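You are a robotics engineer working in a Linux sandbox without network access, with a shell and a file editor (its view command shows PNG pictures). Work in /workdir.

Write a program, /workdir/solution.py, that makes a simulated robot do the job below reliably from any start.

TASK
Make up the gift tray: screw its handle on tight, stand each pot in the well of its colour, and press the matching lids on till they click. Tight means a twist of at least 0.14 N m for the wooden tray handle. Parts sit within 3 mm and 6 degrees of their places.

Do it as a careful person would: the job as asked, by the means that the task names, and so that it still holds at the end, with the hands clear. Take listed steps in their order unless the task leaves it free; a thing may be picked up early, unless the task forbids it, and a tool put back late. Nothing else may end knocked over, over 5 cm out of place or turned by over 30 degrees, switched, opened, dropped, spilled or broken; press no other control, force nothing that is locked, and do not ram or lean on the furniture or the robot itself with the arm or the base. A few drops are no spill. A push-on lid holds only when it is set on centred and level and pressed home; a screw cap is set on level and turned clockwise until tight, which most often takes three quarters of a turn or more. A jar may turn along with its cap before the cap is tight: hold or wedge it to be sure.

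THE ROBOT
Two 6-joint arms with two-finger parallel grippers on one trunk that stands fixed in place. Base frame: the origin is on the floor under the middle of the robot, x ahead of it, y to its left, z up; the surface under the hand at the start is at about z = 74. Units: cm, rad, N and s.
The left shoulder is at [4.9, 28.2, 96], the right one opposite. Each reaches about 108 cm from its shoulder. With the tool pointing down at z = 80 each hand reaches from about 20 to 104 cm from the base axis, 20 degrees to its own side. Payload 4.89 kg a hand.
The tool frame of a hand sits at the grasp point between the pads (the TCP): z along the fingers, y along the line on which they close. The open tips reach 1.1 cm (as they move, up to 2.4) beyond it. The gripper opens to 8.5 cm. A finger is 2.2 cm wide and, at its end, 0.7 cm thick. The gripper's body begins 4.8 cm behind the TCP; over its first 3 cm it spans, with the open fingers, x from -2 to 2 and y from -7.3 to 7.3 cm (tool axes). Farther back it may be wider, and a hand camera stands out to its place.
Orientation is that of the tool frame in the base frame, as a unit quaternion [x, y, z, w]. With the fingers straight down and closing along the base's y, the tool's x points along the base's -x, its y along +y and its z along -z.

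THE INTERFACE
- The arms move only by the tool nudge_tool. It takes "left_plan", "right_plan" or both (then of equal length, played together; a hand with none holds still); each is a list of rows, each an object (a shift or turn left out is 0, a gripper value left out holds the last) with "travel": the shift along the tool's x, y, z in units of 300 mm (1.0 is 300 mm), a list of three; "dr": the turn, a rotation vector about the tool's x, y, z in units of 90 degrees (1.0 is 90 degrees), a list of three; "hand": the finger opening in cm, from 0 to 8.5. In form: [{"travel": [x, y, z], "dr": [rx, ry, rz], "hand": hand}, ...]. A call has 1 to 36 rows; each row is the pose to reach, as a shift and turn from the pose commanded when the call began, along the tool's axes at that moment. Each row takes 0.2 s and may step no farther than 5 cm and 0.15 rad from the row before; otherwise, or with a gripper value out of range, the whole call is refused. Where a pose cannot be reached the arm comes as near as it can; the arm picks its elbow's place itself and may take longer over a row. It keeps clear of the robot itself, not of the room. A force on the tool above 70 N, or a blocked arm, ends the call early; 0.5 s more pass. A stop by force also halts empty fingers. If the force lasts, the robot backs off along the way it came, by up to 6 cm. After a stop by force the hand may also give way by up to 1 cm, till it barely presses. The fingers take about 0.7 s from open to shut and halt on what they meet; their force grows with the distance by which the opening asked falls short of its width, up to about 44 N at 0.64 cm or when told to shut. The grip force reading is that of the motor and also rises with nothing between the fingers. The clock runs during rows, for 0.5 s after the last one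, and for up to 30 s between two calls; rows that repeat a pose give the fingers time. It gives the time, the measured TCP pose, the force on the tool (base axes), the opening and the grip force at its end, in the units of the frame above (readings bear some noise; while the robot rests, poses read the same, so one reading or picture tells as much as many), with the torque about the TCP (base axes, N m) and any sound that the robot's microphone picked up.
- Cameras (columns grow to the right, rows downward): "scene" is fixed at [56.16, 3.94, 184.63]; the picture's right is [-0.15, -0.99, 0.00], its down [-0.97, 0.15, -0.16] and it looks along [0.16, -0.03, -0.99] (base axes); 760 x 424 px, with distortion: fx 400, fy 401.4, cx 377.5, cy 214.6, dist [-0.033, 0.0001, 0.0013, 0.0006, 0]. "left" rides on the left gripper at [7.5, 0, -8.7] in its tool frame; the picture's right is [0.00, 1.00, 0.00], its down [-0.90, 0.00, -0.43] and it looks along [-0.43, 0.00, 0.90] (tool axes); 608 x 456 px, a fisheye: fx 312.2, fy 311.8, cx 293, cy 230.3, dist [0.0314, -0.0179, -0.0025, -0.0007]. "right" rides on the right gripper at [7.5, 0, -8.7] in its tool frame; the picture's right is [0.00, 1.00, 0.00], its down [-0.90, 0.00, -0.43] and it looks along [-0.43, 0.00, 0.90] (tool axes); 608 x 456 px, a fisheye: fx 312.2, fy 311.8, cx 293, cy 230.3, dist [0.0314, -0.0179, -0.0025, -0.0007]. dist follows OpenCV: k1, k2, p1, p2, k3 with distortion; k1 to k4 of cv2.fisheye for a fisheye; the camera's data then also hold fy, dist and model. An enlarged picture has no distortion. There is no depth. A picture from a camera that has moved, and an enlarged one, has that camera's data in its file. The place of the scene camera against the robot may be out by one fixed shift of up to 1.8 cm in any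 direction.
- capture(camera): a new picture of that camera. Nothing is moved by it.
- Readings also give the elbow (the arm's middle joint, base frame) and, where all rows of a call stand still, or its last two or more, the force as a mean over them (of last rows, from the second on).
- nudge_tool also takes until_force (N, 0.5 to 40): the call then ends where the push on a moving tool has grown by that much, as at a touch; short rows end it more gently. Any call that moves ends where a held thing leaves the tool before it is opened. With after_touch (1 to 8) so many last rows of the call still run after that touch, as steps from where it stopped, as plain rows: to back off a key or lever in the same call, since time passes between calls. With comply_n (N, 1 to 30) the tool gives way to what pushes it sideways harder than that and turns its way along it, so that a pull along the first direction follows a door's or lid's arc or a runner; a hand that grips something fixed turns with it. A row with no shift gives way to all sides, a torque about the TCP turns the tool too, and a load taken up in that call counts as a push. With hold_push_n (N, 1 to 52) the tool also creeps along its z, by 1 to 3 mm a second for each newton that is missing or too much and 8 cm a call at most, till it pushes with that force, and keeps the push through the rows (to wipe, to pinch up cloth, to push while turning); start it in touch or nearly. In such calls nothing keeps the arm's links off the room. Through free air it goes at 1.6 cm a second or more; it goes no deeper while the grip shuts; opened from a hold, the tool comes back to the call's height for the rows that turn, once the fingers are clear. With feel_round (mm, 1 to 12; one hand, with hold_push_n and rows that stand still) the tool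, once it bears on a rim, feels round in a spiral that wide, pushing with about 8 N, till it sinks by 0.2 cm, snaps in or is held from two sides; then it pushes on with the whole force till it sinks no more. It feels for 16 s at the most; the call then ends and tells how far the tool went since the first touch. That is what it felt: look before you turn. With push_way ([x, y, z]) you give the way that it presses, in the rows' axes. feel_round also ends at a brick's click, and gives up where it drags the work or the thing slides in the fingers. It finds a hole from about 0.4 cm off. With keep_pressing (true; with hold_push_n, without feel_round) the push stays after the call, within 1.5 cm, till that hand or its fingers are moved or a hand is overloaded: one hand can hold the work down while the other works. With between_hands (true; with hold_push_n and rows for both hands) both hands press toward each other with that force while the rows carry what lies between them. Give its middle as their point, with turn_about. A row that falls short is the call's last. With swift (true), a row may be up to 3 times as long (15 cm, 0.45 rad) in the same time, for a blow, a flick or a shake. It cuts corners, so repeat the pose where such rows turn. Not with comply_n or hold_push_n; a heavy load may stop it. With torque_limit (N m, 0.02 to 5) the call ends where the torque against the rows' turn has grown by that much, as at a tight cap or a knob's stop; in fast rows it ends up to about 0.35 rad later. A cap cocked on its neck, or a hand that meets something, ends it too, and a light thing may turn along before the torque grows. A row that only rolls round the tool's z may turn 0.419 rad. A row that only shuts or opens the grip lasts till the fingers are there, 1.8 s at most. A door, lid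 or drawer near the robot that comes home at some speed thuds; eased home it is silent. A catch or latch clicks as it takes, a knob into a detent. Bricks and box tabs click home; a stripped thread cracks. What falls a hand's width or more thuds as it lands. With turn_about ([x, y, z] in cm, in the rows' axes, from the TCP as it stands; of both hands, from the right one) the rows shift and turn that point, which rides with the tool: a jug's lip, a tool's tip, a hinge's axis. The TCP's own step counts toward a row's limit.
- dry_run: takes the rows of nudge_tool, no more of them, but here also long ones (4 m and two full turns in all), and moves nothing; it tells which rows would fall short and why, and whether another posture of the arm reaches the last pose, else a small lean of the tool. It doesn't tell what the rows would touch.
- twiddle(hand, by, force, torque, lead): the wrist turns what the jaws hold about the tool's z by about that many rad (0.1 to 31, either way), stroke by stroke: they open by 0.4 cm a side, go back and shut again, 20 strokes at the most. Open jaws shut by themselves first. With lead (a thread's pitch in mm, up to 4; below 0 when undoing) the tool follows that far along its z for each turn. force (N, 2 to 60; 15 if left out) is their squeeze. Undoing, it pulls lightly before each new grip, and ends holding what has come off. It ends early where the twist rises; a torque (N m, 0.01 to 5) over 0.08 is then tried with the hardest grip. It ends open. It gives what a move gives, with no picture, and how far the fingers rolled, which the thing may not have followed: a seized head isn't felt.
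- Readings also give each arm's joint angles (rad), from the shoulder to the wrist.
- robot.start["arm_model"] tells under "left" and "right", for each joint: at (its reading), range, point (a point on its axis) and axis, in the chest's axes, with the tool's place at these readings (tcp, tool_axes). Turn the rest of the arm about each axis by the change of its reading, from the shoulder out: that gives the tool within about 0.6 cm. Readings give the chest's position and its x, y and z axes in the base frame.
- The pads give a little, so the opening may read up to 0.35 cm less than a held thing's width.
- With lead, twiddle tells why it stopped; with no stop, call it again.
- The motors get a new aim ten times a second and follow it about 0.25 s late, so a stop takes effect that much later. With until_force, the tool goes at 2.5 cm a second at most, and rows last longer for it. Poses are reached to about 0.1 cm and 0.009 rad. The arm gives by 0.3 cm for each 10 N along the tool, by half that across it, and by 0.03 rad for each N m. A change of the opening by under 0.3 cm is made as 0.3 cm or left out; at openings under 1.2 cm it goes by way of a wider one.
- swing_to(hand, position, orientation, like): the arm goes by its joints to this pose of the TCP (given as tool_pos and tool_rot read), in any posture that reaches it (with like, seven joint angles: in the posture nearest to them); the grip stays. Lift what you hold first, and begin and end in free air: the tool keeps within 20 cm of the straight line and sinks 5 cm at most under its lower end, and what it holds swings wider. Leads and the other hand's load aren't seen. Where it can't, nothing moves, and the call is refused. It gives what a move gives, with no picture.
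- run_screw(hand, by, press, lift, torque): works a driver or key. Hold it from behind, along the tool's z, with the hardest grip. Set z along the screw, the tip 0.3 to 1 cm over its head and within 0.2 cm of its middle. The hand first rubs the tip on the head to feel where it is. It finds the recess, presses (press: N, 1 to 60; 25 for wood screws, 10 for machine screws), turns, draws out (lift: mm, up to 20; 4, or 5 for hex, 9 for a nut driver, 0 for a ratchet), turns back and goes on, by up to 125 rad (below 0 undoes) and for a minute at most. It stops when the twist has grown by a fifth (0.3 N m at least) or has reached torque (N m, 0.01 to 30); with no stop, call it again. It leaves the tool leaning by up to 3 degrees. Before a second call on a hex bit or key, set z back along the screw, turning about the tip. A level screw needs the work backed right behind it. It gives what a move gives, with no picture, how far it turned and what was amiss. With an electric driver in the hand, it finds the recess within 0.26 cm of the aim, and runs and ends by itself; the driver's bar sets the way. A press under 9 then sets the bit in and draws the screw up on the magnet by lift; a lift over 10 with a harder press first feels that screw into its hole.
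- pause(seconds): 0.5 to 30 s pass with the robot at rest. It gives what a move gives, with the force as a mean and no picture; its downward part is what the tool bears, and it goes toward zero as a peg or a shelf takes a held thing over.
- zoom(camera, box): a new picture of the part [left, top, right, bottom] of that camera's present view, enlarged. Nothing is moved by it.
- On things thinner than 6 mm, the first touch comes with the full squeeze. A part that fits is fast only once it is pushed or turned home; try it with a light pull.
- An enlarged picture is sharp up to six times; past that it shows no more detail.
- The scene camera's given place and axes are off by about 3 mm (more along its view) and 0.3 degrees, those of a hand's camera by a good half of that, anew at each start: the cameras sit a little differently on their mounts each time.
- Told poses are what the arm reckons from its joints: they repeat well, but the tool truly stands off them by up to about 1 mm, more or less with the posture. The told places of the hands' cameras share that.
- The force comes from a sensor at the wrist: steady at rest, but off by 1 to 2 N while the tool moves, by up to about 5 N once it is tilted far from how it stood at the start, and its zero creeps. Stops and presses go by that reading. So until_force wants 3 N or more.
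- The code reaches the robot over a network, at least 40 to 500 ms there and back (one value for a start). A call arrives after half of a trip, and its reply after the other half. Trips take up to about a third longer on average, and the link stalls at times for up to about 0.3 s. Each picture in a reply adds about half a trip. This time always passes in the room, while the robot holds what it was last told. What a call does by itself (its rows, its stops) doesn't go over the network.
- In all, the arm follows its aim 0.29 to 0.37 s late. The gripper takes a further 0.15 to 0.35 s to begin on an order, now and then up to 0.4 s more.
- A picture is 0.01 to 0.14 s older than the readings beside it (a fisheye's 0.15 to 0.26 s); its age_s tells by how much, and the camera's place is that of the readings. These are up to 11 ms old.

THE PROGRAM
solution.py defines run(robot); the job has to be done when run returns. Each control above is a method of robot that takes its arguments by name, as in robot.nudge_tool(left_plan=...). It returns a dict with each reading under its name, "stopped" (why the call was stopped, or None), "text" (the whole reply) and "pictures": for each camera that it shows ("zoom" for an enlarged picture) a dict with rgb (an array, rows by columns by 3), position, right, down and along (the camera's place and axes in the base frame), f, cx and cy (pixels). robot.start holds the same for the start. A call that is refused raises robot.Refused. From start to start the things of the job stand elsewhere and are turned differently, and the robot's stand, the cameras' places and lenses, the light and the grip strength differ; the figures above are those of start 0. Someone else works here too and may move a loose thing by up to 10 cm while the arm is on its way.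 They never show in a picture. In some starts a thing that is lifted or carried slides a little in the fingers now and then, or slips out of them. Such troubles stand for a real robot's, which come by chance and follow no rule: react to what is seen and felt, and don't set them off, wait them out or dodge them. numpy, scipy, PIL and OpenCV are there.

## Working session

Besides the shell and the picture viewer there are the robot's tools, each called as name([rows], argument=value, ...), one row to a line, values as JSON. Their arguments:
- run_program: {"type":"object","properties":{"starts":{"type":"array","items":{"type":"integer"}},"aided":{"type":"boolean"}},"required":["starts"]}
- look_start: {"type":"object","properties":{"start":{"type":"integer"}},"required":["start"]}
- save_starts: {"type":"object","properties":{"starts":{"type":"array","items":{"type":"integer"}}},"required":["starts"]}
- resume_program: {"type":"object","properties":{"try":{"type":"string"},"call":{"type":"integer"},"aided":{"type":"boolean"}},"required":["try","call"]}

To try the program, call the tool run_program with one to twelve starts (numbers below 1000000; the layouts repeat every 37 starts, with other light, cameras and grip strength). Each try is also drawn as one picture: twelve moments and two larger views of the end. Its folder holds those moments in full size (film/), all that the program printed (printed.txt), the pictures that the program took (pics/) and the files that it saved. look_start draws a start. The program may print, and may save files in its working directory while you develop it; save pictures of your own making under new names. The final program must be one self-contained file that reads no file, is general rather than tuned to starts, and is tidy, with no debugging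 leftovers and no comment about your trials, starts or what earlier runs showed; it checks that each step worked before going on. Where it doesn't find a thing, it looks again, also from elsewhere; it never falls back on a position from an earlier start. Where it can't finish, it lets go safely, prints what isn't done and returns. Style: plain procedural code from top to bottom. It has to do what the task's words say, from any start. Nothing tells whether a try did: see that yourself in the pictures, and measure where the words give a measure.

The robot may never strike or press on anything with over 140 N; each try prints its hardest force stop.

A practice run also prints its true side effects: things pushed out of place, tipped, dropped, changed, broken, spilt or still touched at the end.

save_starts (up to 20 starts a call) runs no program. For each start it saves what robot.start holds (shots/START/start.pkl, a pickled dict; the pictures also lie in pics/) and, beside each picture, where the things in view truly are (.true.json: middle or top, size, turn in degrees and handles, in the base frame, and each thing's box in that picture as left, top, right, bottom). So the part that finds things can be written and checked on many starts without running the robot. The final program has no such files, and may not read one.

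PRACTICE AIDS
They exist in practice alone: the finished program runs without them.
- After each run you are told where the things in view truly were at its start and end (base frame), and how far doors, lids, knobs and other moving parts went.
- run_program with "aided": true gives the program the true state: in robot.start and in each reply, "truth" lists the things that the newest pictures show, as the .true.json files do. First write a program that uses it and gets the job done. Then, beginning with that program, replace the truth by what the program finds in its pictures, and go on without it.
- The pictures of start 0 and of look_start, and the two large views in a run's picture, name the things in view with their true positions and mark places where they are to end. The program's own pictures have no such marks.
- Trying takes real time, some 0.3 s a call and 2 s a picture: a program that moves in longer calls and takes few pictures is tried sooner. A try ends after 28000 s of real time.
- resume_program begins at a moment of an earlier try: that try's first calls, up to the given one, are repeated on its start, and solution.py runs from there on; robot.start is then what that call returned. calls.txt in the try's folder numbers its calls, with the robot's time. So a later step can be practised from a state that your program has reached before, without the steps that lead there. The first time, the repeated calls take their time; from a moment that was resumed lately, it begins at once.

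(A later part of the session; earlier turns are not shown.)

View /workdir/tmp/b.png

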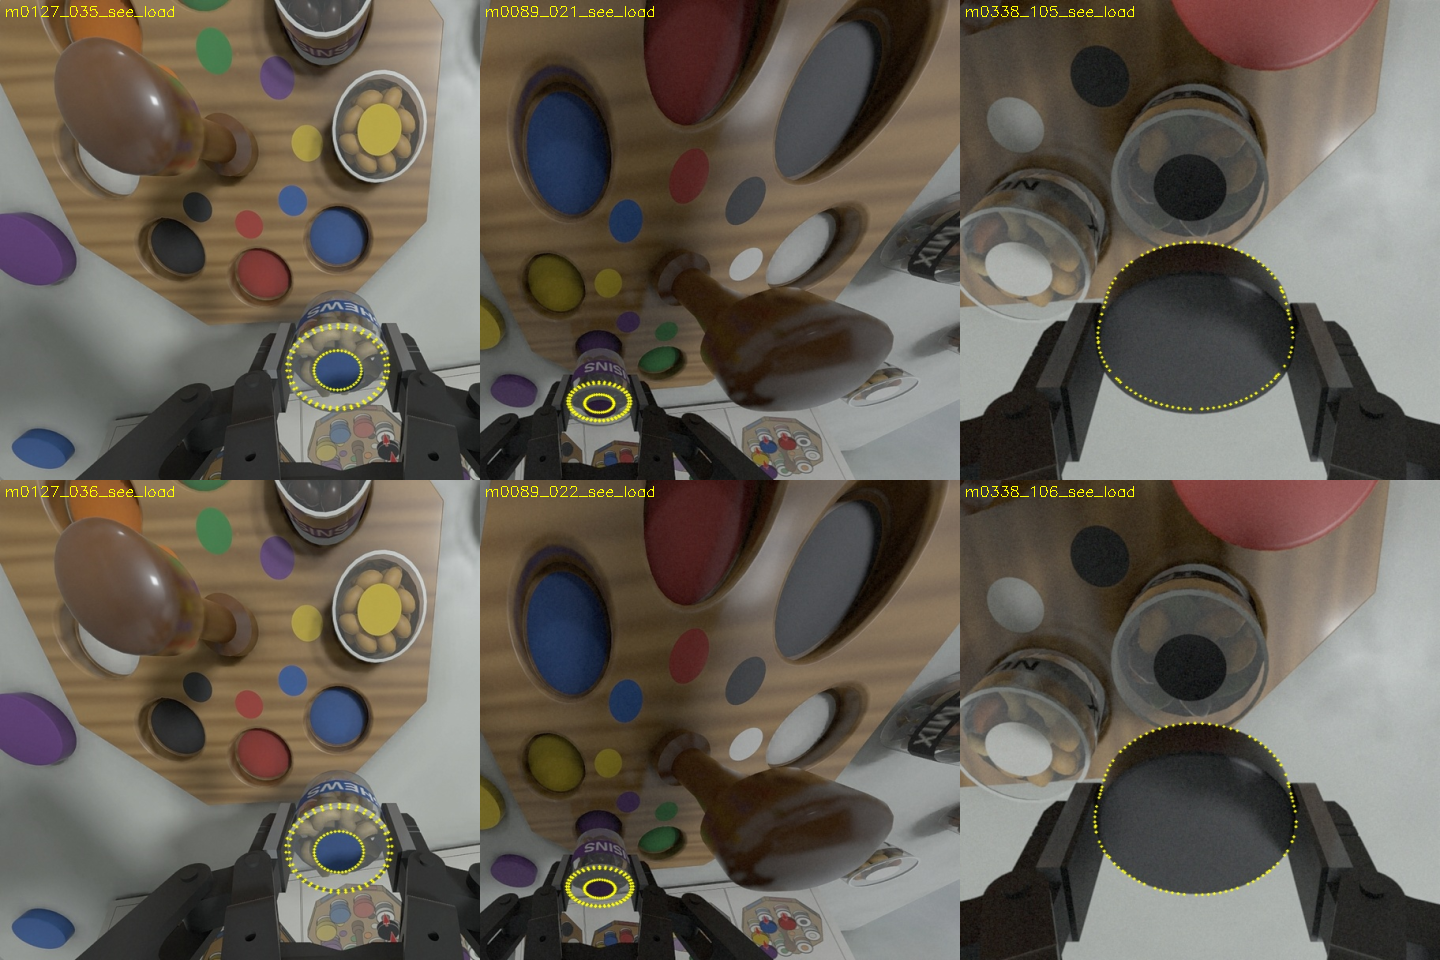

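View /workdir/tmp/c.png

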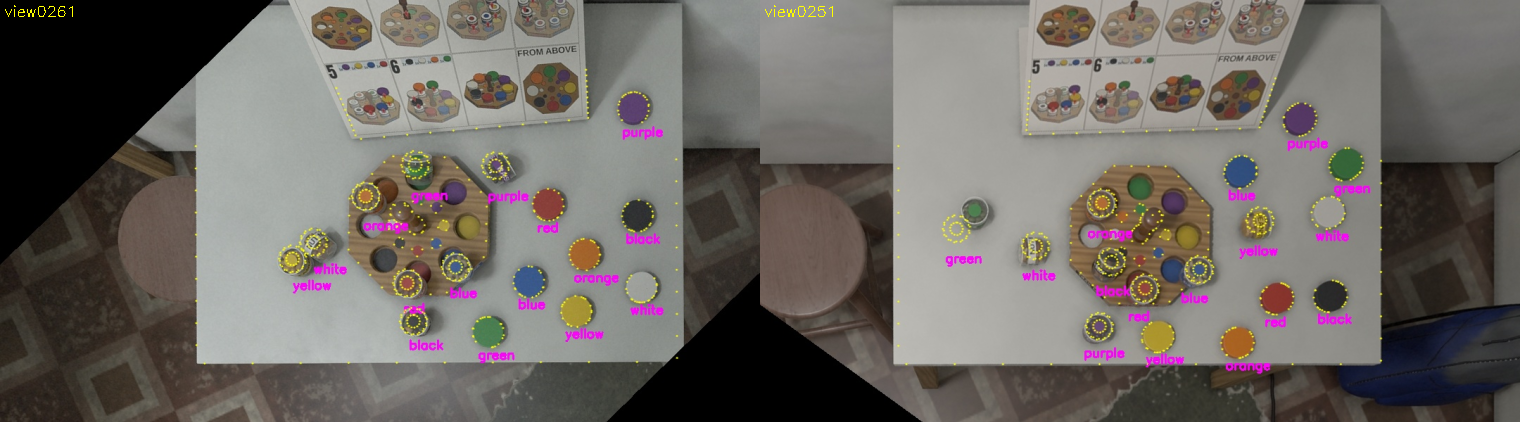

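```bash
cd /workdir; wc -l src/*.py; cat src/1_model.py
```

```text
  133 src/1_model.py
  248 src/2_see.py
  251 src/3_move.py
  141 src/4_look.py
  300 src/5_job.py
 1073 total
"""Makes up the gift tray: screws the handle on, stands the pots in their wells, presses the lids on.

Units are cm, rad and N. A pose is a 4 x 4 matrix. The handle, the pots and the lids are round
about their own z, which starts at their foot; the tray's frame lies in the middle of its top.
"""
import itertools

import cv2
import numpy as np
from scipy.ndimage import maximum_filter
from scipy.optimize import least_squares, linear_sum_assignment
from scipy.sparse import coo_array
from scipy.sparse.csgraph import dijkstra
from scipy.spatial import cKDTree
from scipy.spatial.transform import Rotation

X, Y, Z = np.eye(3)
ORIGIN = np.zeros(3)
SIDES = {'left': 1, 'right': -1}

# The furniture and the tray.
TABLE_TOP, TABLE_DEPTH, TABLE_WIDTH = 74.0, 64.0, 87.0
CARD_WIDTH, CARD_HEIGHT, CARD_LEAN = 42.0, 24.0, 0.7
TRAY_TOP, TRAY_RADIUS, STUD_TOP = 76.0, 13.2, 78.3
DOT_RING, DOT_RADIUS, WELL_RING = 4.54, 0.95, 8.52

# The colours, in the order of the card, with rough RGB values.
COLOURS = {'purple': (95, 50, 125), 'yellow': (215, 175, 40), 'blue': (45, 90, 175), 'red': (180, 45, 45),
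           'black': (45, 45, 48), 'white': (210, 210, 205), 'orange': (215, 105, 35), 'green': (55, 130, 65)}
HANDLE = ('handle', 'wooden')
PARTS = [HANDLE] + [(kind, colour) for kind in ('pot', 'lid') for colour in COLOURS]

# Each kind of part: its radius along its axis, and the height of its foot over the tray's top when seated.
PROFILE = {'handle': np.array([(0, 1.5), (1.6, 1.5), (2.2, 0.88), (3.7, 0.82), (5.15, 0.78), (6.9, 0.98),
                               (7.72, 1.6), (9.4, 1.6), (9.6, 1.5), (9.9, 0.85)]),
           'pot': np.array([(0, 2.3), (4.25, 2.37)]),
           'lid': np.array([(0, 2.73), (1.1, 2.73), (1.22, 2.62)])}
SEAT_HEIGHT = {'handle': 0.0, 'pot': -1.27, 'lid': 2.12}

# For each kind: its width, the opening that passes round it, and the opening asked to hold it.
WIDTH = {'handle': 3.2, 'pot': 4.6, 'lid': 5.44}
OPENING = {'handle': 4.8, 'pot': 6.0, 'lid': 6.5}
SQUEEZE = {'handle': 2.4, 'pot': 4.0, 'lid': 4.9}

# How high a load is carried over the table, and how high anything passes over other things.
CARRY_HEIGHT, OVERHEAD = 2.0, 1.2
HOVER = {'handle': 3.6, 'pot': 2.5, 'lid': 2.4}

state = {}      # the robot, its last reading and its cameras
things = {}     # the pose of the table, the card, the tray and each part that has been found
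loads = {}      # for a hand that holds a part: the part and its pose in the tool's frame
seated = set()  # parts that sit in their places
done = set()    # parts that also are tight or have clicked


# ---------------------------------------------------------------- geometry

def shift(vector):
    vector = np.asarray(vector, float)
    pose = np.tile(np.eye(4), vector.shape[:-1] + (1, 1))
    pose[..., :3, 3] = vector
    return pose


def turn(axis, angle=1.0):
    vector = np.multiply.outer(angle, axis)
    pose = shift(0 * vector)
    pose[..., :3, :3] = Rotation.from_rotvec(vector).as_matrix()
    return pose


def placed(pose, points):
    return points @ pose[..., :3, :3].swapaxes(-1, -2) + pose[..., None, :3, 3]


def place(pose):
    return pose[..., :3, 3]


def rotation_vector(pose):
    return Rotation.from_matrix(pose[..., :3, :3]).as_rotvec()


def slant(pose):
    """The angle between a pose's z and the vertical."""
    return np.arccos(np.clip(pose[2, 2], -1, 1))


def apart(a, b):
    return np.linalg.norm((place(a) - place(b))[..., :2], axis=-1)


def circle(radius, centre=ORIGIN, count=48):
    angles = np.arange(count) * 2 * np.pi / count
    return centre + radius * np.stack([np.cos(angles), np.sin(angles), 0 * angles], -1)


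def rings(circles, count):
    """A wire shape: short strokes along level circles, each given by its radius and centre."""
    points = np.array([circle(radius, centre, count) for radius, centre in circles])
    along = np.roll(points, -1, 1) - np.roll(points, 1, 1)
    return np.stack([points, points + along / 100], 2).reshape(-1, 2, 3)


def lines(corners, count):
    """A wire shape: short strokes along the lines from corner to corner."""
    corners = np.array(corners, float)
    shares = ((np.arange(count) + 0.5) / count)[:, None] + [0, 0.001]
    return np.vstack([a + shares[..., None] * (b - a) for a, b in zip(corners, corners[1:])])


def solid(profile):
    """A solid shape: a stack of circles."""
    heights = np.union1d(profile[:, 0], np.arange(0, profile[-1, 0], 0.15))
    return np.array([circle(np.interp(h, *profile.T), h * Z, 90) for h in heights])


BODY = {kind: solid(profile) for kind, profile in PROFILE.items()}
OUTLINE = {kind: body[[*range(0, len(body) - 4, 8), -1], ::6].reshape(-1, 3) for kind, body in BODY.items()}
DOT_PLACES = circle(DOT_RING, count=8)
DOT = rings([(DOT_RADIUS, ORIGIN)], 40)
DOTS = rings([(DOT_RADIUS, centre) for centre in DOT_PLACES], 20)
WELL_PLACES = circle(WELL_RING, count=8)
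TRAY_NEAR = np.vstack([DOTS, rings([(2.34, centre - 0.15 * Z) for centre in WELL_PLACES], 24)])
TRAY = np.vstack([DOTS[::2], lines(circle(TRAY_RADIUS, count=16)[[*range(1, 16, 2), 1]], 10)])
TABLE = lines([(x, y * TABLE_WIDTH / 2, 0) for x, y in ((40, 1), (0, 1), (0, -1), (40, -1))], 30)
CARD = lines([(z * CARD_LEAN, y * CARD_WIDTH / 2, z) for z, y in ((8, 1), (0, 1), (0, -1), (8, -1))], 30)
LOOKS = {'handle': BODY['handle'], 'lid': BODY['lid'],
         'pot': rings([(radius, 4.25 * Z) for radius in (1.105, 2.22, 2.37)], 40)}
FAR_LOOKS = dict(LOOKS, pot=rings([(radius, 4.25 * Z) for radius in (1.105, 2.1)], 40))
DOWN = turn(Y, np.pi)
SPINS = turn(Z, np.radians(np.arange(0, 360, 4)))
```

```bash
cd /workdir; cat src/2_see.py
```

```text
# ---------------------------------------------------------------- pictures

def posed(picture):
    """The picture with its camera's place and axes as one pose."""
    pose = shift(picture['position'])
    pose[:3, :3] = np.transpose([picture['right'], picture['down'], picture['along']])
    return dict(picture, pose=pose)


def project(picture, points):
    x, y, z = np.moveaxis((points - place(picture['pose'])) @ picture['pose'][:3, :3], -1, 0)
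    if picture.get('model') == 'fisheye':
        r = np.hypot(x, y) + 1e-9
        angle = np.arctan2(r, z)
        scale = angle * np.polyval([*picture['dist'][::-1], 1], angle ** 2) / r
        u, v = x * scale, y * scale
    else:
        u, v = x / np.maximum(z, 1e-3), y / np.maximum(z, 1e-3)
        if 'dist' in picture:
            k1, k2, p1, p2, k3 = picture['dist']
            r2 = u * u + v * v
            scale = np.polyval([k3, k2, k1, 1], r2)
            u, v = (u * scale + 2 * p1 * u * v + p2 * (r2 + 2 * u * u),
                    v * scale + 2 * p2 * u * v + p1 * (r2 + 2 * v * v))
    return np.stack([picture['f'] * u + picture['cx'], picture.get('fy', picture['f']) * v + picture['cy']], -1)


def back_project(view, pixels, height):
    """The points at a given height that a pinhole picture shows at these pixels."""
    flat = (pixels - np.array([view['cx'], view['cy']])) / view['f']
    rays = flat @ view['pose'][:3, :2].T + view['pose'][:3, 2]
    return place(view['pose']) + rays * (height - view['pose'][2, 3]) / rays[..., 2:]


def sample(image, pixels):
    pixels = np.asarray(pixels, np.float32)
    return cv2.remap(image, pixels[..., 0], pixels[..., 1], cv2.INTER_LINEAR)


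def pixels_per_cm(picture, pose):
    return picture['f'] / np.linalg.norm(place(pose) - place(picture['pose']))


def shadow(picture, body, pose):
    """The mask of the pixels that a solid covers."""
    mask = np.zeros(picture['rgb'].shape[:2], np.uint8)
    pixels = np.round(np.clip(project(picture, placed(pose, body)), -5000, 5000) * 8).astype(np.int32)
    for low, high in zip(pixels, pixels[1:]):
        cv2.fillConvexPoly(mask, cv2.convexHull(np.vstack([low, high])), 1, shift=3)
    return mask


def contour(picture, shape, pose):
    """The points of a shape that show as edges, and the direction across each edge in the picture."""
    pixels = project(picture, placed(pose, shape))
    if shape.shape[1] == 2:
        points, normals = shape[:, 0], (pixels[:, 1] - pixels[:, 0])[:, ::-1] * [1, -1]
    else:
        soft = cv2.GaussianBlur(shadow(picture, shape, pose).astype(np.float32), (0, 0), 2)
        normals = np.stack([sample(cv2.Sobel(soft, -1, *d), pixels) for d in ((1, 0), (0, 1))], -1)
        depth = sample(soft, pixels)
        rim = np.argwhere((depth < 0.72) & (np.linalg.norm(normals, axis=-1) > 0.5))
        rim = rim[np.argsort(depth[tuple(rim.T)])]
        cells = pixels[tuple(rim.T)] // max(3, 0.2 * pixels_per_cm(picture, pose))
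        keep = tuple(rim[np.unique(cells, axis=0, return_index=True)[1]].T)
        points, normals = shape[keep], normals[keep]
    return points, (normals / np.linalg.norm(normals, axis=1, keepdims=True)).astype(np.float32)


def slopes(picture, blur):
    """The change of each colour along the rows and the columns, as a share of the brightness round about."""
    image = picture['rgb'].astype(np.float32)
    smooth, around = cv2.GaussianBlur(image, (0, 0), blur), cv2.blur(image, (int(blur * 12) | 1,) * 2) + 25
    return [cv2.Sobel(smooth, -1, *d, scale=blur * 2.5 / 8) / around for d in ((1, 0), (0, 1))]


def edge_score(gx, gy, nx, ny):
    """Near 1 where the colour changes along the normal, near 0 where it is even, else below 0."""
    across = np.linalg.norm(gx * nx + gy * ny, axis=-1)
    along = np.linalg.norm(gy * nx - gx * ny, axis=-1)
    return (across - along) / (across + along + 0.15)


def match(picture, shape, pose, shifts, turns=(), steps=(0.15, 0.05, 0.015), hidden=None):
    """Fits a shape to the picture's edges, from coarse to fine, and gives its pose and a score.

    shifts and turns list the directions and axes in which it is free, each with its range.
    """
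    spans = [span for _, span in [*shifts, *turns]]
    middle = shape.mean((0, 1))
    lever = np.sqrt(np.mean(np.sum((shape - middle) ** 2, -1)))
    for step in steps:
        points, normals = contour(picture, shape, pose)
        if hidden is not None and len(points):
            free = sample(1 - hidden, project(picture, placed(pose, points))[None])[0] > 0
            points, normals = points[free], normals[free]
        if len(points) < 12:
            return pose, 0.0
        sizes = [step] * len(shifts) + [step / lever] * len(turns)
        grid = np.array(list(itertools.product(*[np.arange(-np.ceil(span / size), np.ceil(span / size) + 1) * size
                                                 for span, size in zip(spans, sizes)])))
        pivot = placed(pose, middle)[0]
        poses = shift(-pivot) @ pose
        for (axis, _), angles in zip(turns, grid.T[len(shifts):]):
            poses = turn(axis, angles) @ poses
        poses = shift(pivot + grid[:, :len(shifts)] @ np.array([way for way, _ in shifts])) @ poses
        gx, gy = slopes(picture, max(1.2, 0.6 * step * pixels_per_cm(picture, pose)))
        scores = []
        for part in np.array_split(poses, len(poses) // 3000 + 1):
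            pixels = project(picture, placed(part, points))
            scores.extend(edge_score(sample(gx, pixels), sample(gy, pixels), normals[:, :1], normals[:, 1:]).mean(1))
        pose, spans = poses[np.argmax(scores)], [1.3 * size for size in sizes]
    return pose, float(np.max(scores))


def level(span):
    return [(X, span), (Y, span)]


# ---------------------------------------------------------------- finding things on the whole table

def top_view(pictures):
    """Joins pictures taken from one place into one that looks straight down on the work area."""
    scale, far, left, rows, columns = 8, 122, 66, 600, 1080
    position = place(pictures[0]['pose'])
    view = posed({'position': position, 'right': -Y, 'down': -X, 'along': -Z, 'f': scale * (position[2] - TRAY_TOP),
                  'cx': scale * (left - position[1]), 'cy': scale * (far - position[0])})
    ground = back_project(view, np.stack(np.meshgrid(range(columns), range(rows)), -1), TRAY_TOP)
    total, weights = 0, 1e-6
    for picture in pictures:
        pixels = project(picture, ground)
        weight = np.clip(np.minimum(pixels, picture['rgb'].shape[1::-1] - pixels - 1).min(-1, keepdims=True), 0, 20)
        total, weights = total + weight * sample(picture['rgb'].astype(np.float32), pixels), weights + weight
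    view['rgb'] = (total / weights).astype(np.float32)
    gx, gy = slopes(view, 1.5)
    view['edges'] = [edge_score(gx, gy, float(np.cos(a)), float(np.sin(a))) for a in np.arange(16) * np.pi / 16]
    return view


def search(view, shape, stances, count):
    """The best places on the table for a shape that stands in any of these ways."""
    rows, columns = view['rgb'].shape[:2]
    centre = back_project(view, np.array([columns, rows]) / 2, TRAY_TOP) * [1, 1, 0]
    maps, middles = [], []
    for stance in stances:
        pose = shift(centre) @ stance
        points, normals = contour(view, shape, pose)
        points = placed(pose, points)
        offsets = np.round(project(view, points) - project(view, points.mean(0))).astype(int)
        bins = np.round(np.arctan2(normals[:, 1], normals[:, 0]) / np.pi * 16).astype(int) % 16
        maps.append(sum(np.roll(view['edges'][k], -offset[::-1], (0, 1)) for k, offset in zip(bins, offsets))
                    / len(points))
        middles.append(points.mean(0) - centre)
    best = np.max(maps, 0)
    peaks = np.argwhere(best == maximum_filter(best, 25))
    found = []
    for row, column in peaks[np.argsort(-best[tuple(peaks.T)])]:
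        k = np.argmax([scores[row, column] for scores in maps])
        point = back_project(view, np.array([column, row]), middles[k][2])
        if 'table' not in things or room_on_table(point) > -2:
            found.append(shift(point - middles[k]) @ stances[k])
        if len(found) == count:
            break
    return found


def room_on_table(points):
    """How far these points lie inside the table's edges and clear of the card."""
    x, y, _ = np.moveaxis(points - place(things['table']), -1, 0)
    card = (points - place(things['card'])) @ things['card'][:3, :3]
    return np.min([x, TABLE_DEPTH - x, TABLE_WIDTH / 2 - abs(y),
                   np.maximum(-card[..., 0], abs(card[..., 1]) - CARD_WIDTH / 2)], 0)


def colour_at(picture, pose, centre, radius):
    points = np.array([circle(share * radius, centre, 12) for share in (0.3, 0.7, 1)])
    return np.log(np.median(sample(picture['rgb'], project(picture, placed(pose, points))), (0, 1)) + 10)


def colour_gap(a, b):
    """How unlike two colours are; brightness counts for less than hue."""
    brighter = np.mean(a - b, -1)
    return np.linalg.norm(a - b - brighter[..., None], axis=-1) + 0.4 * abs(brighter)


def find_tray(view):
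    """Finds the tray, and by its dots the colour of each well and how these colours look."""
    stances = shift(TRAY_TOP * Z) @ turn(Z, np.radians(np.arange(0, 45, 3)))
    pose, score = match(view, TRAY, search(view, TRAY, stances, 1)[0], level(0.4), [(Z, 0.05)])
    if score < 0.2:
        return False
    dots = np.array([colour_at(view, pose, centre, 0.6) for centre in DOT_PLACES])
    if 'wells' not in state:
        named = np.log(np.array(list(COLOURS.values())) + 10)
        wells = linear_sum_assignment(colour_gap((named - named.mean(0))[:, None], dots - dots.mean(0)))[1]
        state['wells'] = dict(zip(COLOURS, wells))
        state['palette'] = dots
    eighths = np.argmin([colour_gap(np.roll(dots, -k, 0), state['palette']).sum() for k in range(8)])
    set_tray(pose @ turn(Z, eighths * np.pi / 4))
    return True


def set_tray(pose):
    for part in seated:
        things[part] = pose @ np.linalg.inv(things['tray']) @ things[part]
    things['tray'] = pose


def seat(part):
    kind, colour = part
    centre = ORIGIN if kind == 'handle' else WELL_PLACES[state['wells'][colour]]
    return things['tray'] @ shift(centre + SEAT_HEIGHT[kind] * Z)


def find_furniture(view):
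    x, y, _ = place(things['tray'])
    table, _ = match(view, TABLE, shift([x - 22, y, TABLE_TOP]), [(X, 14), (Y, 22)], [(Z, 0.03)], (0.5, 0.15))
    card, _ = match(view, CARD, table @ shift(42 * X), level(7), [(Z, 0.15)], (0.3, 0.1))
    things.update(table=table, card=card)


FAR_SCORE = {'handle': 0.38, 'pot': 0.33, 'lid': 0.45}


def find_parts(view, kind):
    """Finds the parts of one kind that are neither seated nor known yet, and tells them apart by colour."""
    sought = [part for part in PARTS if part[0] == kind and part not in things]
    if not sought:
        return
    if kind == 'handle':
        stances = turn(Z, np.radians(np.arange(0, 360, 7.5))) @ shift((TABLE_TOP + 1.5) * Z) @ turn(Y, 1.559)
    else:
        stances = [shift(TABLE_TOP * Z)]
    found = [match(view, FAR_LOOKS[kind], pose, level(0.6), [(Z, 0.08)] * (kind == 'handle'), (0.15, 0.05))
             for pose in search(view, FAR_LOOKS[kind], stances, len(sought) + 6)]
    state['dbg', kind] = found
    found = [(pose, score) for pose, score in found if score > FAR_SCORE[kind] and apart(pose, things['tray']) > 13]
    costs = np.zeros((len(sought), len(found)))
    for (i, (_, colour)), (j, (pose, score)) in itertools.product(enumerate(sought), enumerate(found)):
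        costs[i, j] = -2 * score
        if colour in COLOURS:
            seen = colour_at(view, pose, PROFILE[kind][-1, 0] * Z, 0.7)
            costs[i, j] += colour_gap(seen, state['palette'][state['wells'][colour]])
    for i, j in zip(*linear_sum_assignment(costs)):
        things[sought[i]] = found[j][0]
        state['dbg', sought[i]] = (found[j][1], costs[i, j] + 2 * found[j][1])
```

```bash
cd /workdir; cat src/3_move.py
```

```text
# ---------------------------------------------------------------- room and reach

def finger_reach(gap):
    """How far the fingertips stand out beyond the TCP."""
    return np.sqrt(5.715 ** 2 - (gap / 2 - 0.6) ** 2) - 3.32


def hand_points(gap):
    """Points on the outside of the gripper and its camera, in the tool's frame."""
    half, tip = gap / 2, finger_reach(gap)
    finger = [(1.1, half, tip), (1.1, half + 0.7, tip), (0.7, half + 1.3, tip - 0.7)]
    finger += lines([finger[-1], (1.4, half + 3.3, tip - 4.2),
                     (1.4, min(7.0, 6.1 + 0.14 * gap), -6 - 0.33 * gap)], 6)[:, 0].tolist()
    palm = [(2, y, -4.8) for y in (0, 2, 4)]
    gripper = np.vstack([np.array(finger + palm) * [x, y, 1] for x in (-1, 0, 1) for y in (-1, 1)])
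    boxes = list(itertools.product((-5.5, -3.3, 6.3, 8, 9.8), (-2, 0, 2), (-8.3, -11.7)))
    return np.vstack([gripper, boxes, circle(3.8, -10.3 * Z, 12), circle(4.5, -17 * Z, 12), circle(6, -24 * Z, 12)])


def obstacles(cloud, skip):
    """Upright cylinders that stand for the tray and the parts near these points: how far off each is, and its top."""
    cylinders = []
    if 'tray' in things:
        cylinders = [(place(things['tray']), TRAY_RADIUS, TRAY_TOP), (place(things['tray']), 1.2, STUD_TOP)]
    for part in PARTS:
        if part in things and part not in skip:
            for height, radius in PROFILE[part[0]]:
                centre = placed(things[part], height * Z)[0]
                cylinders.append((centre, radius, centre[2] + radius * np.sin(slant(things[part]))))
    x, y, _ = np.moveaxis(cloud, -1, 0)
    low, high = cloud.min((0, 1)), cloud.max((0, 1))
    return [(np.hypot(x - centre[0], y - centre[1]) - radius, top) for centre, radius, top in cylinders
            if np.all(np.maximum(low - centre, centre - high)[:2] < radius + 4)]


def off_card(cloud):
    """How far these points lie in front of the card's face, beside it and above it."""
    behind, aside, up = np.moveaxis(placed(np.linalg.inv(things['card']), cloud), -1, 0)
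    return np.array([0.8 * (up * CARD_LEAN - behind), abs(aside) - CARD_WIDTH / 2, up - CARD_HEIGHT]) - 0.7


def clearances(poses, points, skip=()):
    """For each pose, how near these points come to the table, the card, the tray and each bit of each part."""
    cloud = placed(poses, points)
    gaps = [cloud[..., 2] - TABLE_TOP, off_card(cloud).max(0)]
    gaps += [np.maximum(distance, cloud[..., 2] - top) for distance, top in obstacles(cloud, skip)]
    return np.min(gaps, -1).T


def lift_needed(poses, points, skip, height, margin):
    """By how much each pose has to rise for these points to be that high above the table and to pass over all else."""
    cloud = placed(poses, points)
    lifts = TABLE_TOP + height - cloud[..., 2]
    if 'card' in things:
        before, beside, above = off_card(cloud) - margin
        lifts = np.maximum(lifts, np.where(beside < 0, np.minimum(-before / (0.8 * CARD_LEAN), -above), -np.inf))
    for distance, top in obstacles(cloud, skip):
        lifts = np.maximum(lifts, np.where(distance < margin, top + OVERHEAD - cloud[..., 2], -np.inf))
    return lifts.max(-1)


def arm_base(side):
    return np.array([6, 42 * SIDES[side], 96])


def posture(side, poses):
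    """The arm's spare reach, the roll of its wrist and the height of the forearm's end at these tool poses."""
    mirror = np.array([1, SIDES[side], 1])
    along, across = poses[..., :3, 2] * mirror, poses[..., :3, 0] * mirror
    wrist = (place(poses) - arm_base(side)) * mirror - 24.2 * along
    distance = np.maximum(np.linalg.norm(wrist[..., :2], axis=-1), 13.5)
    heading = np.arctan2(wrist[..., 1], wrist[..., 0]) + np.arcsin(13.4 / distance)
    ahead = turn(Z, heading)[..., :3, :3]
    link = np.cross(ahead[..., 1], along)
    link /= np.linalg.norm(link, axis=-1, keepdims=True)
    end = wrist + 10 * link
    spare = 81.7 - np.hypot(np.sum(end * ahead[..., 0], -1), end[..., 2])
    roll = np.arctan2(np.sum(np.cross(link, across) * along, -1), np.sum(link * across, -1))
    return spare, roll, end[..., 2] + arm_base(side)[2]


def within_reach(side, poses):
    """The poses, drawn toward the arm's base where they lie beyond its reach."""
    for _ in range(3):
        inward = (arm_base(side) - place(poses)) * [1, 1, 0]
        missing = np.maximum(0.4 - posture(side, poses)[0], 0)
        poses = shift(inward * (missing / np.linalg.norm(inward, axis=-1))[..., None]) @ poses
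    return poses


def best_pose(side, poses, gap, skip=()):
    """The cost and the index of the tool pose that leaves the most room and reach. An impossible one costs inf."""
    spare, roll, forearm = posture(side, poses)
    spare = np.minimum(spare, posture(side, shift(3 * Z) @ poses)[0])
    costs = 2 * np.exp(-np.maximum(spare, 0) / 2) + 0.03 * roll ** 2 + 0.1 * abs(roll - posture(side, tool(side))[1])
    able = (spare > 0.5) & (abs(roll) < 2.75) & (forearm > TABLE_TOP + 11.5) & (poses[:, 2, 2] < -0.35)
    costs[~able] = np.inf
    if able.any():
        room = clearances(poses[able], hand_points(gap), skip)
        costs[able] += np.where(room.min(1) > 0.1, np.exp(-room / 0.6).sum(1), np.inf)
    return costs.min(), costs.argmin()


# ---------------------------------------------------------------- moving

def act(control, **arguments):
    reply = getattr(state['robot'], control)(**arguments)
    if 'left_tool_pos' in reply:
        state['reading'] = reply
    state['clicks'] += 'snap' in str(reply.get('heard'))
    return reply


def tool(side):
    position, quaternion = state['reading'][side + '_tool_pos'], state['reading'][side + '_tool_rot']
    return shift(position + state['offset'][side]) @ turn(Rotation.from_quat(quaternion).as_rotvec())


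def finger_gap(side):
    return state['reading'][side + '_finger_gap']


def set_fingers(side, gap):
    act('nudge_tool', **{side + '_plan': [{'hand': gap}] * 3})


def holds(side, kind):
    return SQUEEZE[kind] + 0.2 < finger_gap(side) < WIDTH[kind] + 0.3


def follow(side, path, touch=None):
    """Moves through these poses. With touch (N) it stops where it meets something, and tells whether it did."""
    poses = [tool(side)]
    for goal in path:
        start = poses[-1]
        way, twist = place(goal) - place(start), rotation_vector(np.linalg.inv(start) @ goal)
        count = np.ceil(max(np.linalg.norm(way) / (1.6 if side in loads else 4), np.linalg.norm(twist) / 0.125, 1))
        poses += [shift(share * way) @ start @ turn(twist, share) for share in np.arange(1, count + 1) / count]
    poses = within_reach(side, np.array(poses[1:]))
    for first in range(0, len(poses), 22):
        plan = [{'travel': (place(row) / 30).tolist(), 'dr': (rotation_vector(row) / (np.pi / 2)).tolist()}
                for row in np.linalg.inv(tool(side)) @ poses[first:first + 22]]
        stopped = act('nudge_tool', **{side + '_plan': plan}, **({'until_force': touch} if touch else {}))['stopped']
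        if side in loads and not holds(side, loads[side][0][0]):
            raise RuntimeError('the %s %s slipped out of the fingers' % loads.pop(side)[0][::-1])
        if stopped and touch:
            return True
        if stopped:
            raise RuntimeError('the %s arm was stopped: %s' % (side, stopped))
    return False


def blend(start, goal, laps, stations):
    """A pose for each station: an x, a y and a share of the way, by which the height, the yaw and the lean change."""
    ends = []
    for pose in (start, goal):
        quaternion = Rotation.from_matrix((pose @ DOWN)[:3, :3]).as_quat()
        yaw = 2 * np.arctan2(quaternion[2], quaternion[3])
        ends.append(np.array([pose[2, 3], *rotation_vector(turn(Z, -yaw) @ pose @ DOWN), yaw]))
    change = ends[1] - ends[0]
    change[4] = (change[4] + np.pi) % (2 * np.pi) - np.pi + 2 * np.pi * laps
    values = ends[0] + stations[:, 2:] * change
    return shift(np.hstack([stations[:, :2], values[:, :1]])) @ turn(Z, values[:, 4]) @ turn(values[:, 1:4]) @ DOWN


def way_round(side, goal, laps, points):
    """Stations of a way on which a load stays low over the bare table for as long as it can."""
    part, held = loads[side]
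    ends = place(np.array([tool(side), goal]))[:, :2]
    (x0, y0), (x1, y1) = ends.min(0) - 16, ends.max(0) + 16
    spots = np.vstack([ends, np.mgrid[x0:x1:1.5, y0:y1:1.5].reshape(2, -1).T])
    far = np.linalg.norm(spots[:, None] - ends, axis=-1)
    stations = np.column_stack([spots, far[:, 0] / (far.sum(1) + 1e-6)])
    stations[1, 2] = 1
    poses = blend(tool(side), goal, laps, stations)
    lifts = lift_needed(poses, points, [part], CARRY_HEIGHT, np.minimum(0.5 + far.min(1, keepdims=True) / 4, 1.7))
    excess = placed(poses, points)[..., 2].min(1) + lifts - TABLE_TOP - CARRY_HEIGHT
    spare, roll, _ = posture(side, poses)
    costs = (1 + 6 * (excess > 0.1) + 2 * excess + 3 * np.maximum(4 - room_on_table(place(poses @ held)), 0)
             + 100 * ((spare < 0.5) | (abs(roll) > 2.85)))
    a, b = cKDTree(spots).query_pairs(3.5, output_type='ndarray').T
    steps = coo_array(((costs[a] + costs[b]) * (np.linalg.norm(spots[a] - spots[b], axis=1) + 0.01), (a, b)),
                      (len(spots),) * 2)
    onward = dijkstra(steps, directed=False, indices=1, return_predecessors=True)[1]
    way = [0]
    while way[-1] != 1:
        way.append(onward[way[-1]])
    return stations[way]


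def travel(side, goal):
    """Goes to the goal, or to a free place right above it. A load is carried low, so that it cannot fall far."""
    points, skip, height, pace = hand_points(finger_gap(side)), [], 7, 3
    if side in loads:
        part, held = loads[side]
        points = np.vstack([points, placed(held, OUTLINE[part[0]])])
        skip, height, pace = [part], CARRY_HEIGHT, 1.3
    start = tool(side)
    for laps in (0, 1, -1):
        stations = np.array([[*place(start)[:2], 0], [*place(goal)[:2], 1]])
        marks = blend(start, goal, laps, np.linspace(*stations, 30))
        swing = np.linalg.norm(rotation_vector(np.linalg.inv(marks[:-1]) @ marks[1:]), axis=1).sum()
        if side in loads and apart(start, goal) > 3:
            stations = way_round(side, goal, laps, points)
        rows = np.linalg.norm(np.diff(stations, axis=0) * [1 / pace, 1 / pace, swing / 0.115], axis=1) + 1e-3
        rows = np.append(0, np.cumsum(rows))
        even = np.linspace(0, rows[-1], int(rows[-1]) + 2)
        path = within_reach(side, blend(start, goal, laps, np.transpose([np.interp(even, rows, s) for s in stations.T])))
        roll = posture(side, path)[1]
        if abs(roll[1:]).max() < 2.9 and abs(np.diff(roll)).max() < 1:
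            break
    else:
        raise RuntimeError('the %s arm has no clear way' % side)
    margins = np.minimum(0.4 + np.minimum(apart(path, start), apart(path, goal)) / 4, 1.2)
    needed = path[:, 2, 3] + lift_needed(path, points, skip, height, margins[:, None])
    needed[-1] = max(needed[-1], goal[2, 3])
    end = shift((needed[-1] - path[-1, 2, 3]) * Z) @ path[-1]
    wanted = min(start[2, 3], goal[2, 3]) if side in loads else path[:, 2, 3]
    path[:, 2, 3] = np.maximum(maximum_filter(needed, 3), wanted)
    for leg in (path[:1], path[1:], end[None]):
        if len(leg) > 1 or np.linalg.norm(place(leg[0]) - place(tool(side))) > 0.1:
            follow(side, leg)


def lower(side, goal, beyond, care):
    """Comes straight down on the goal, slowly for the last few cm (care), and on beyond it until it touches.

    Gives the height above the goal at which it touched something, or None.
    """
    start = place(tool(side))[2] - place(goal)[2]
    heights = [*np.arange(start, care, -1.5)[1:], *np.linspace(care, -beyond, int((care + beyond) / 0.2) + 1)]
    if follow(side, shift(np.outer(heights, Z)) @ goal, touch=4):
        return place(tool(side))[2] - place(goal)[2]
    return None


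def press(side, force):
    act('nudge_tool', **{side + '_plan': [{}] * 6}, hold_push_n=force, keep_pressing=True,
        push_way=(-tool(side)[2, :3]).tolist())


def park(side):
    goal = shift([36, 46 * SIDES[side], 102]) @ DOWN
    if np.linalg.norm(place(goal) - place(tool(side))) > 2:
        travel(side, goal)


def other(side):
    return 'left' if side == 'right' else 'right'
```

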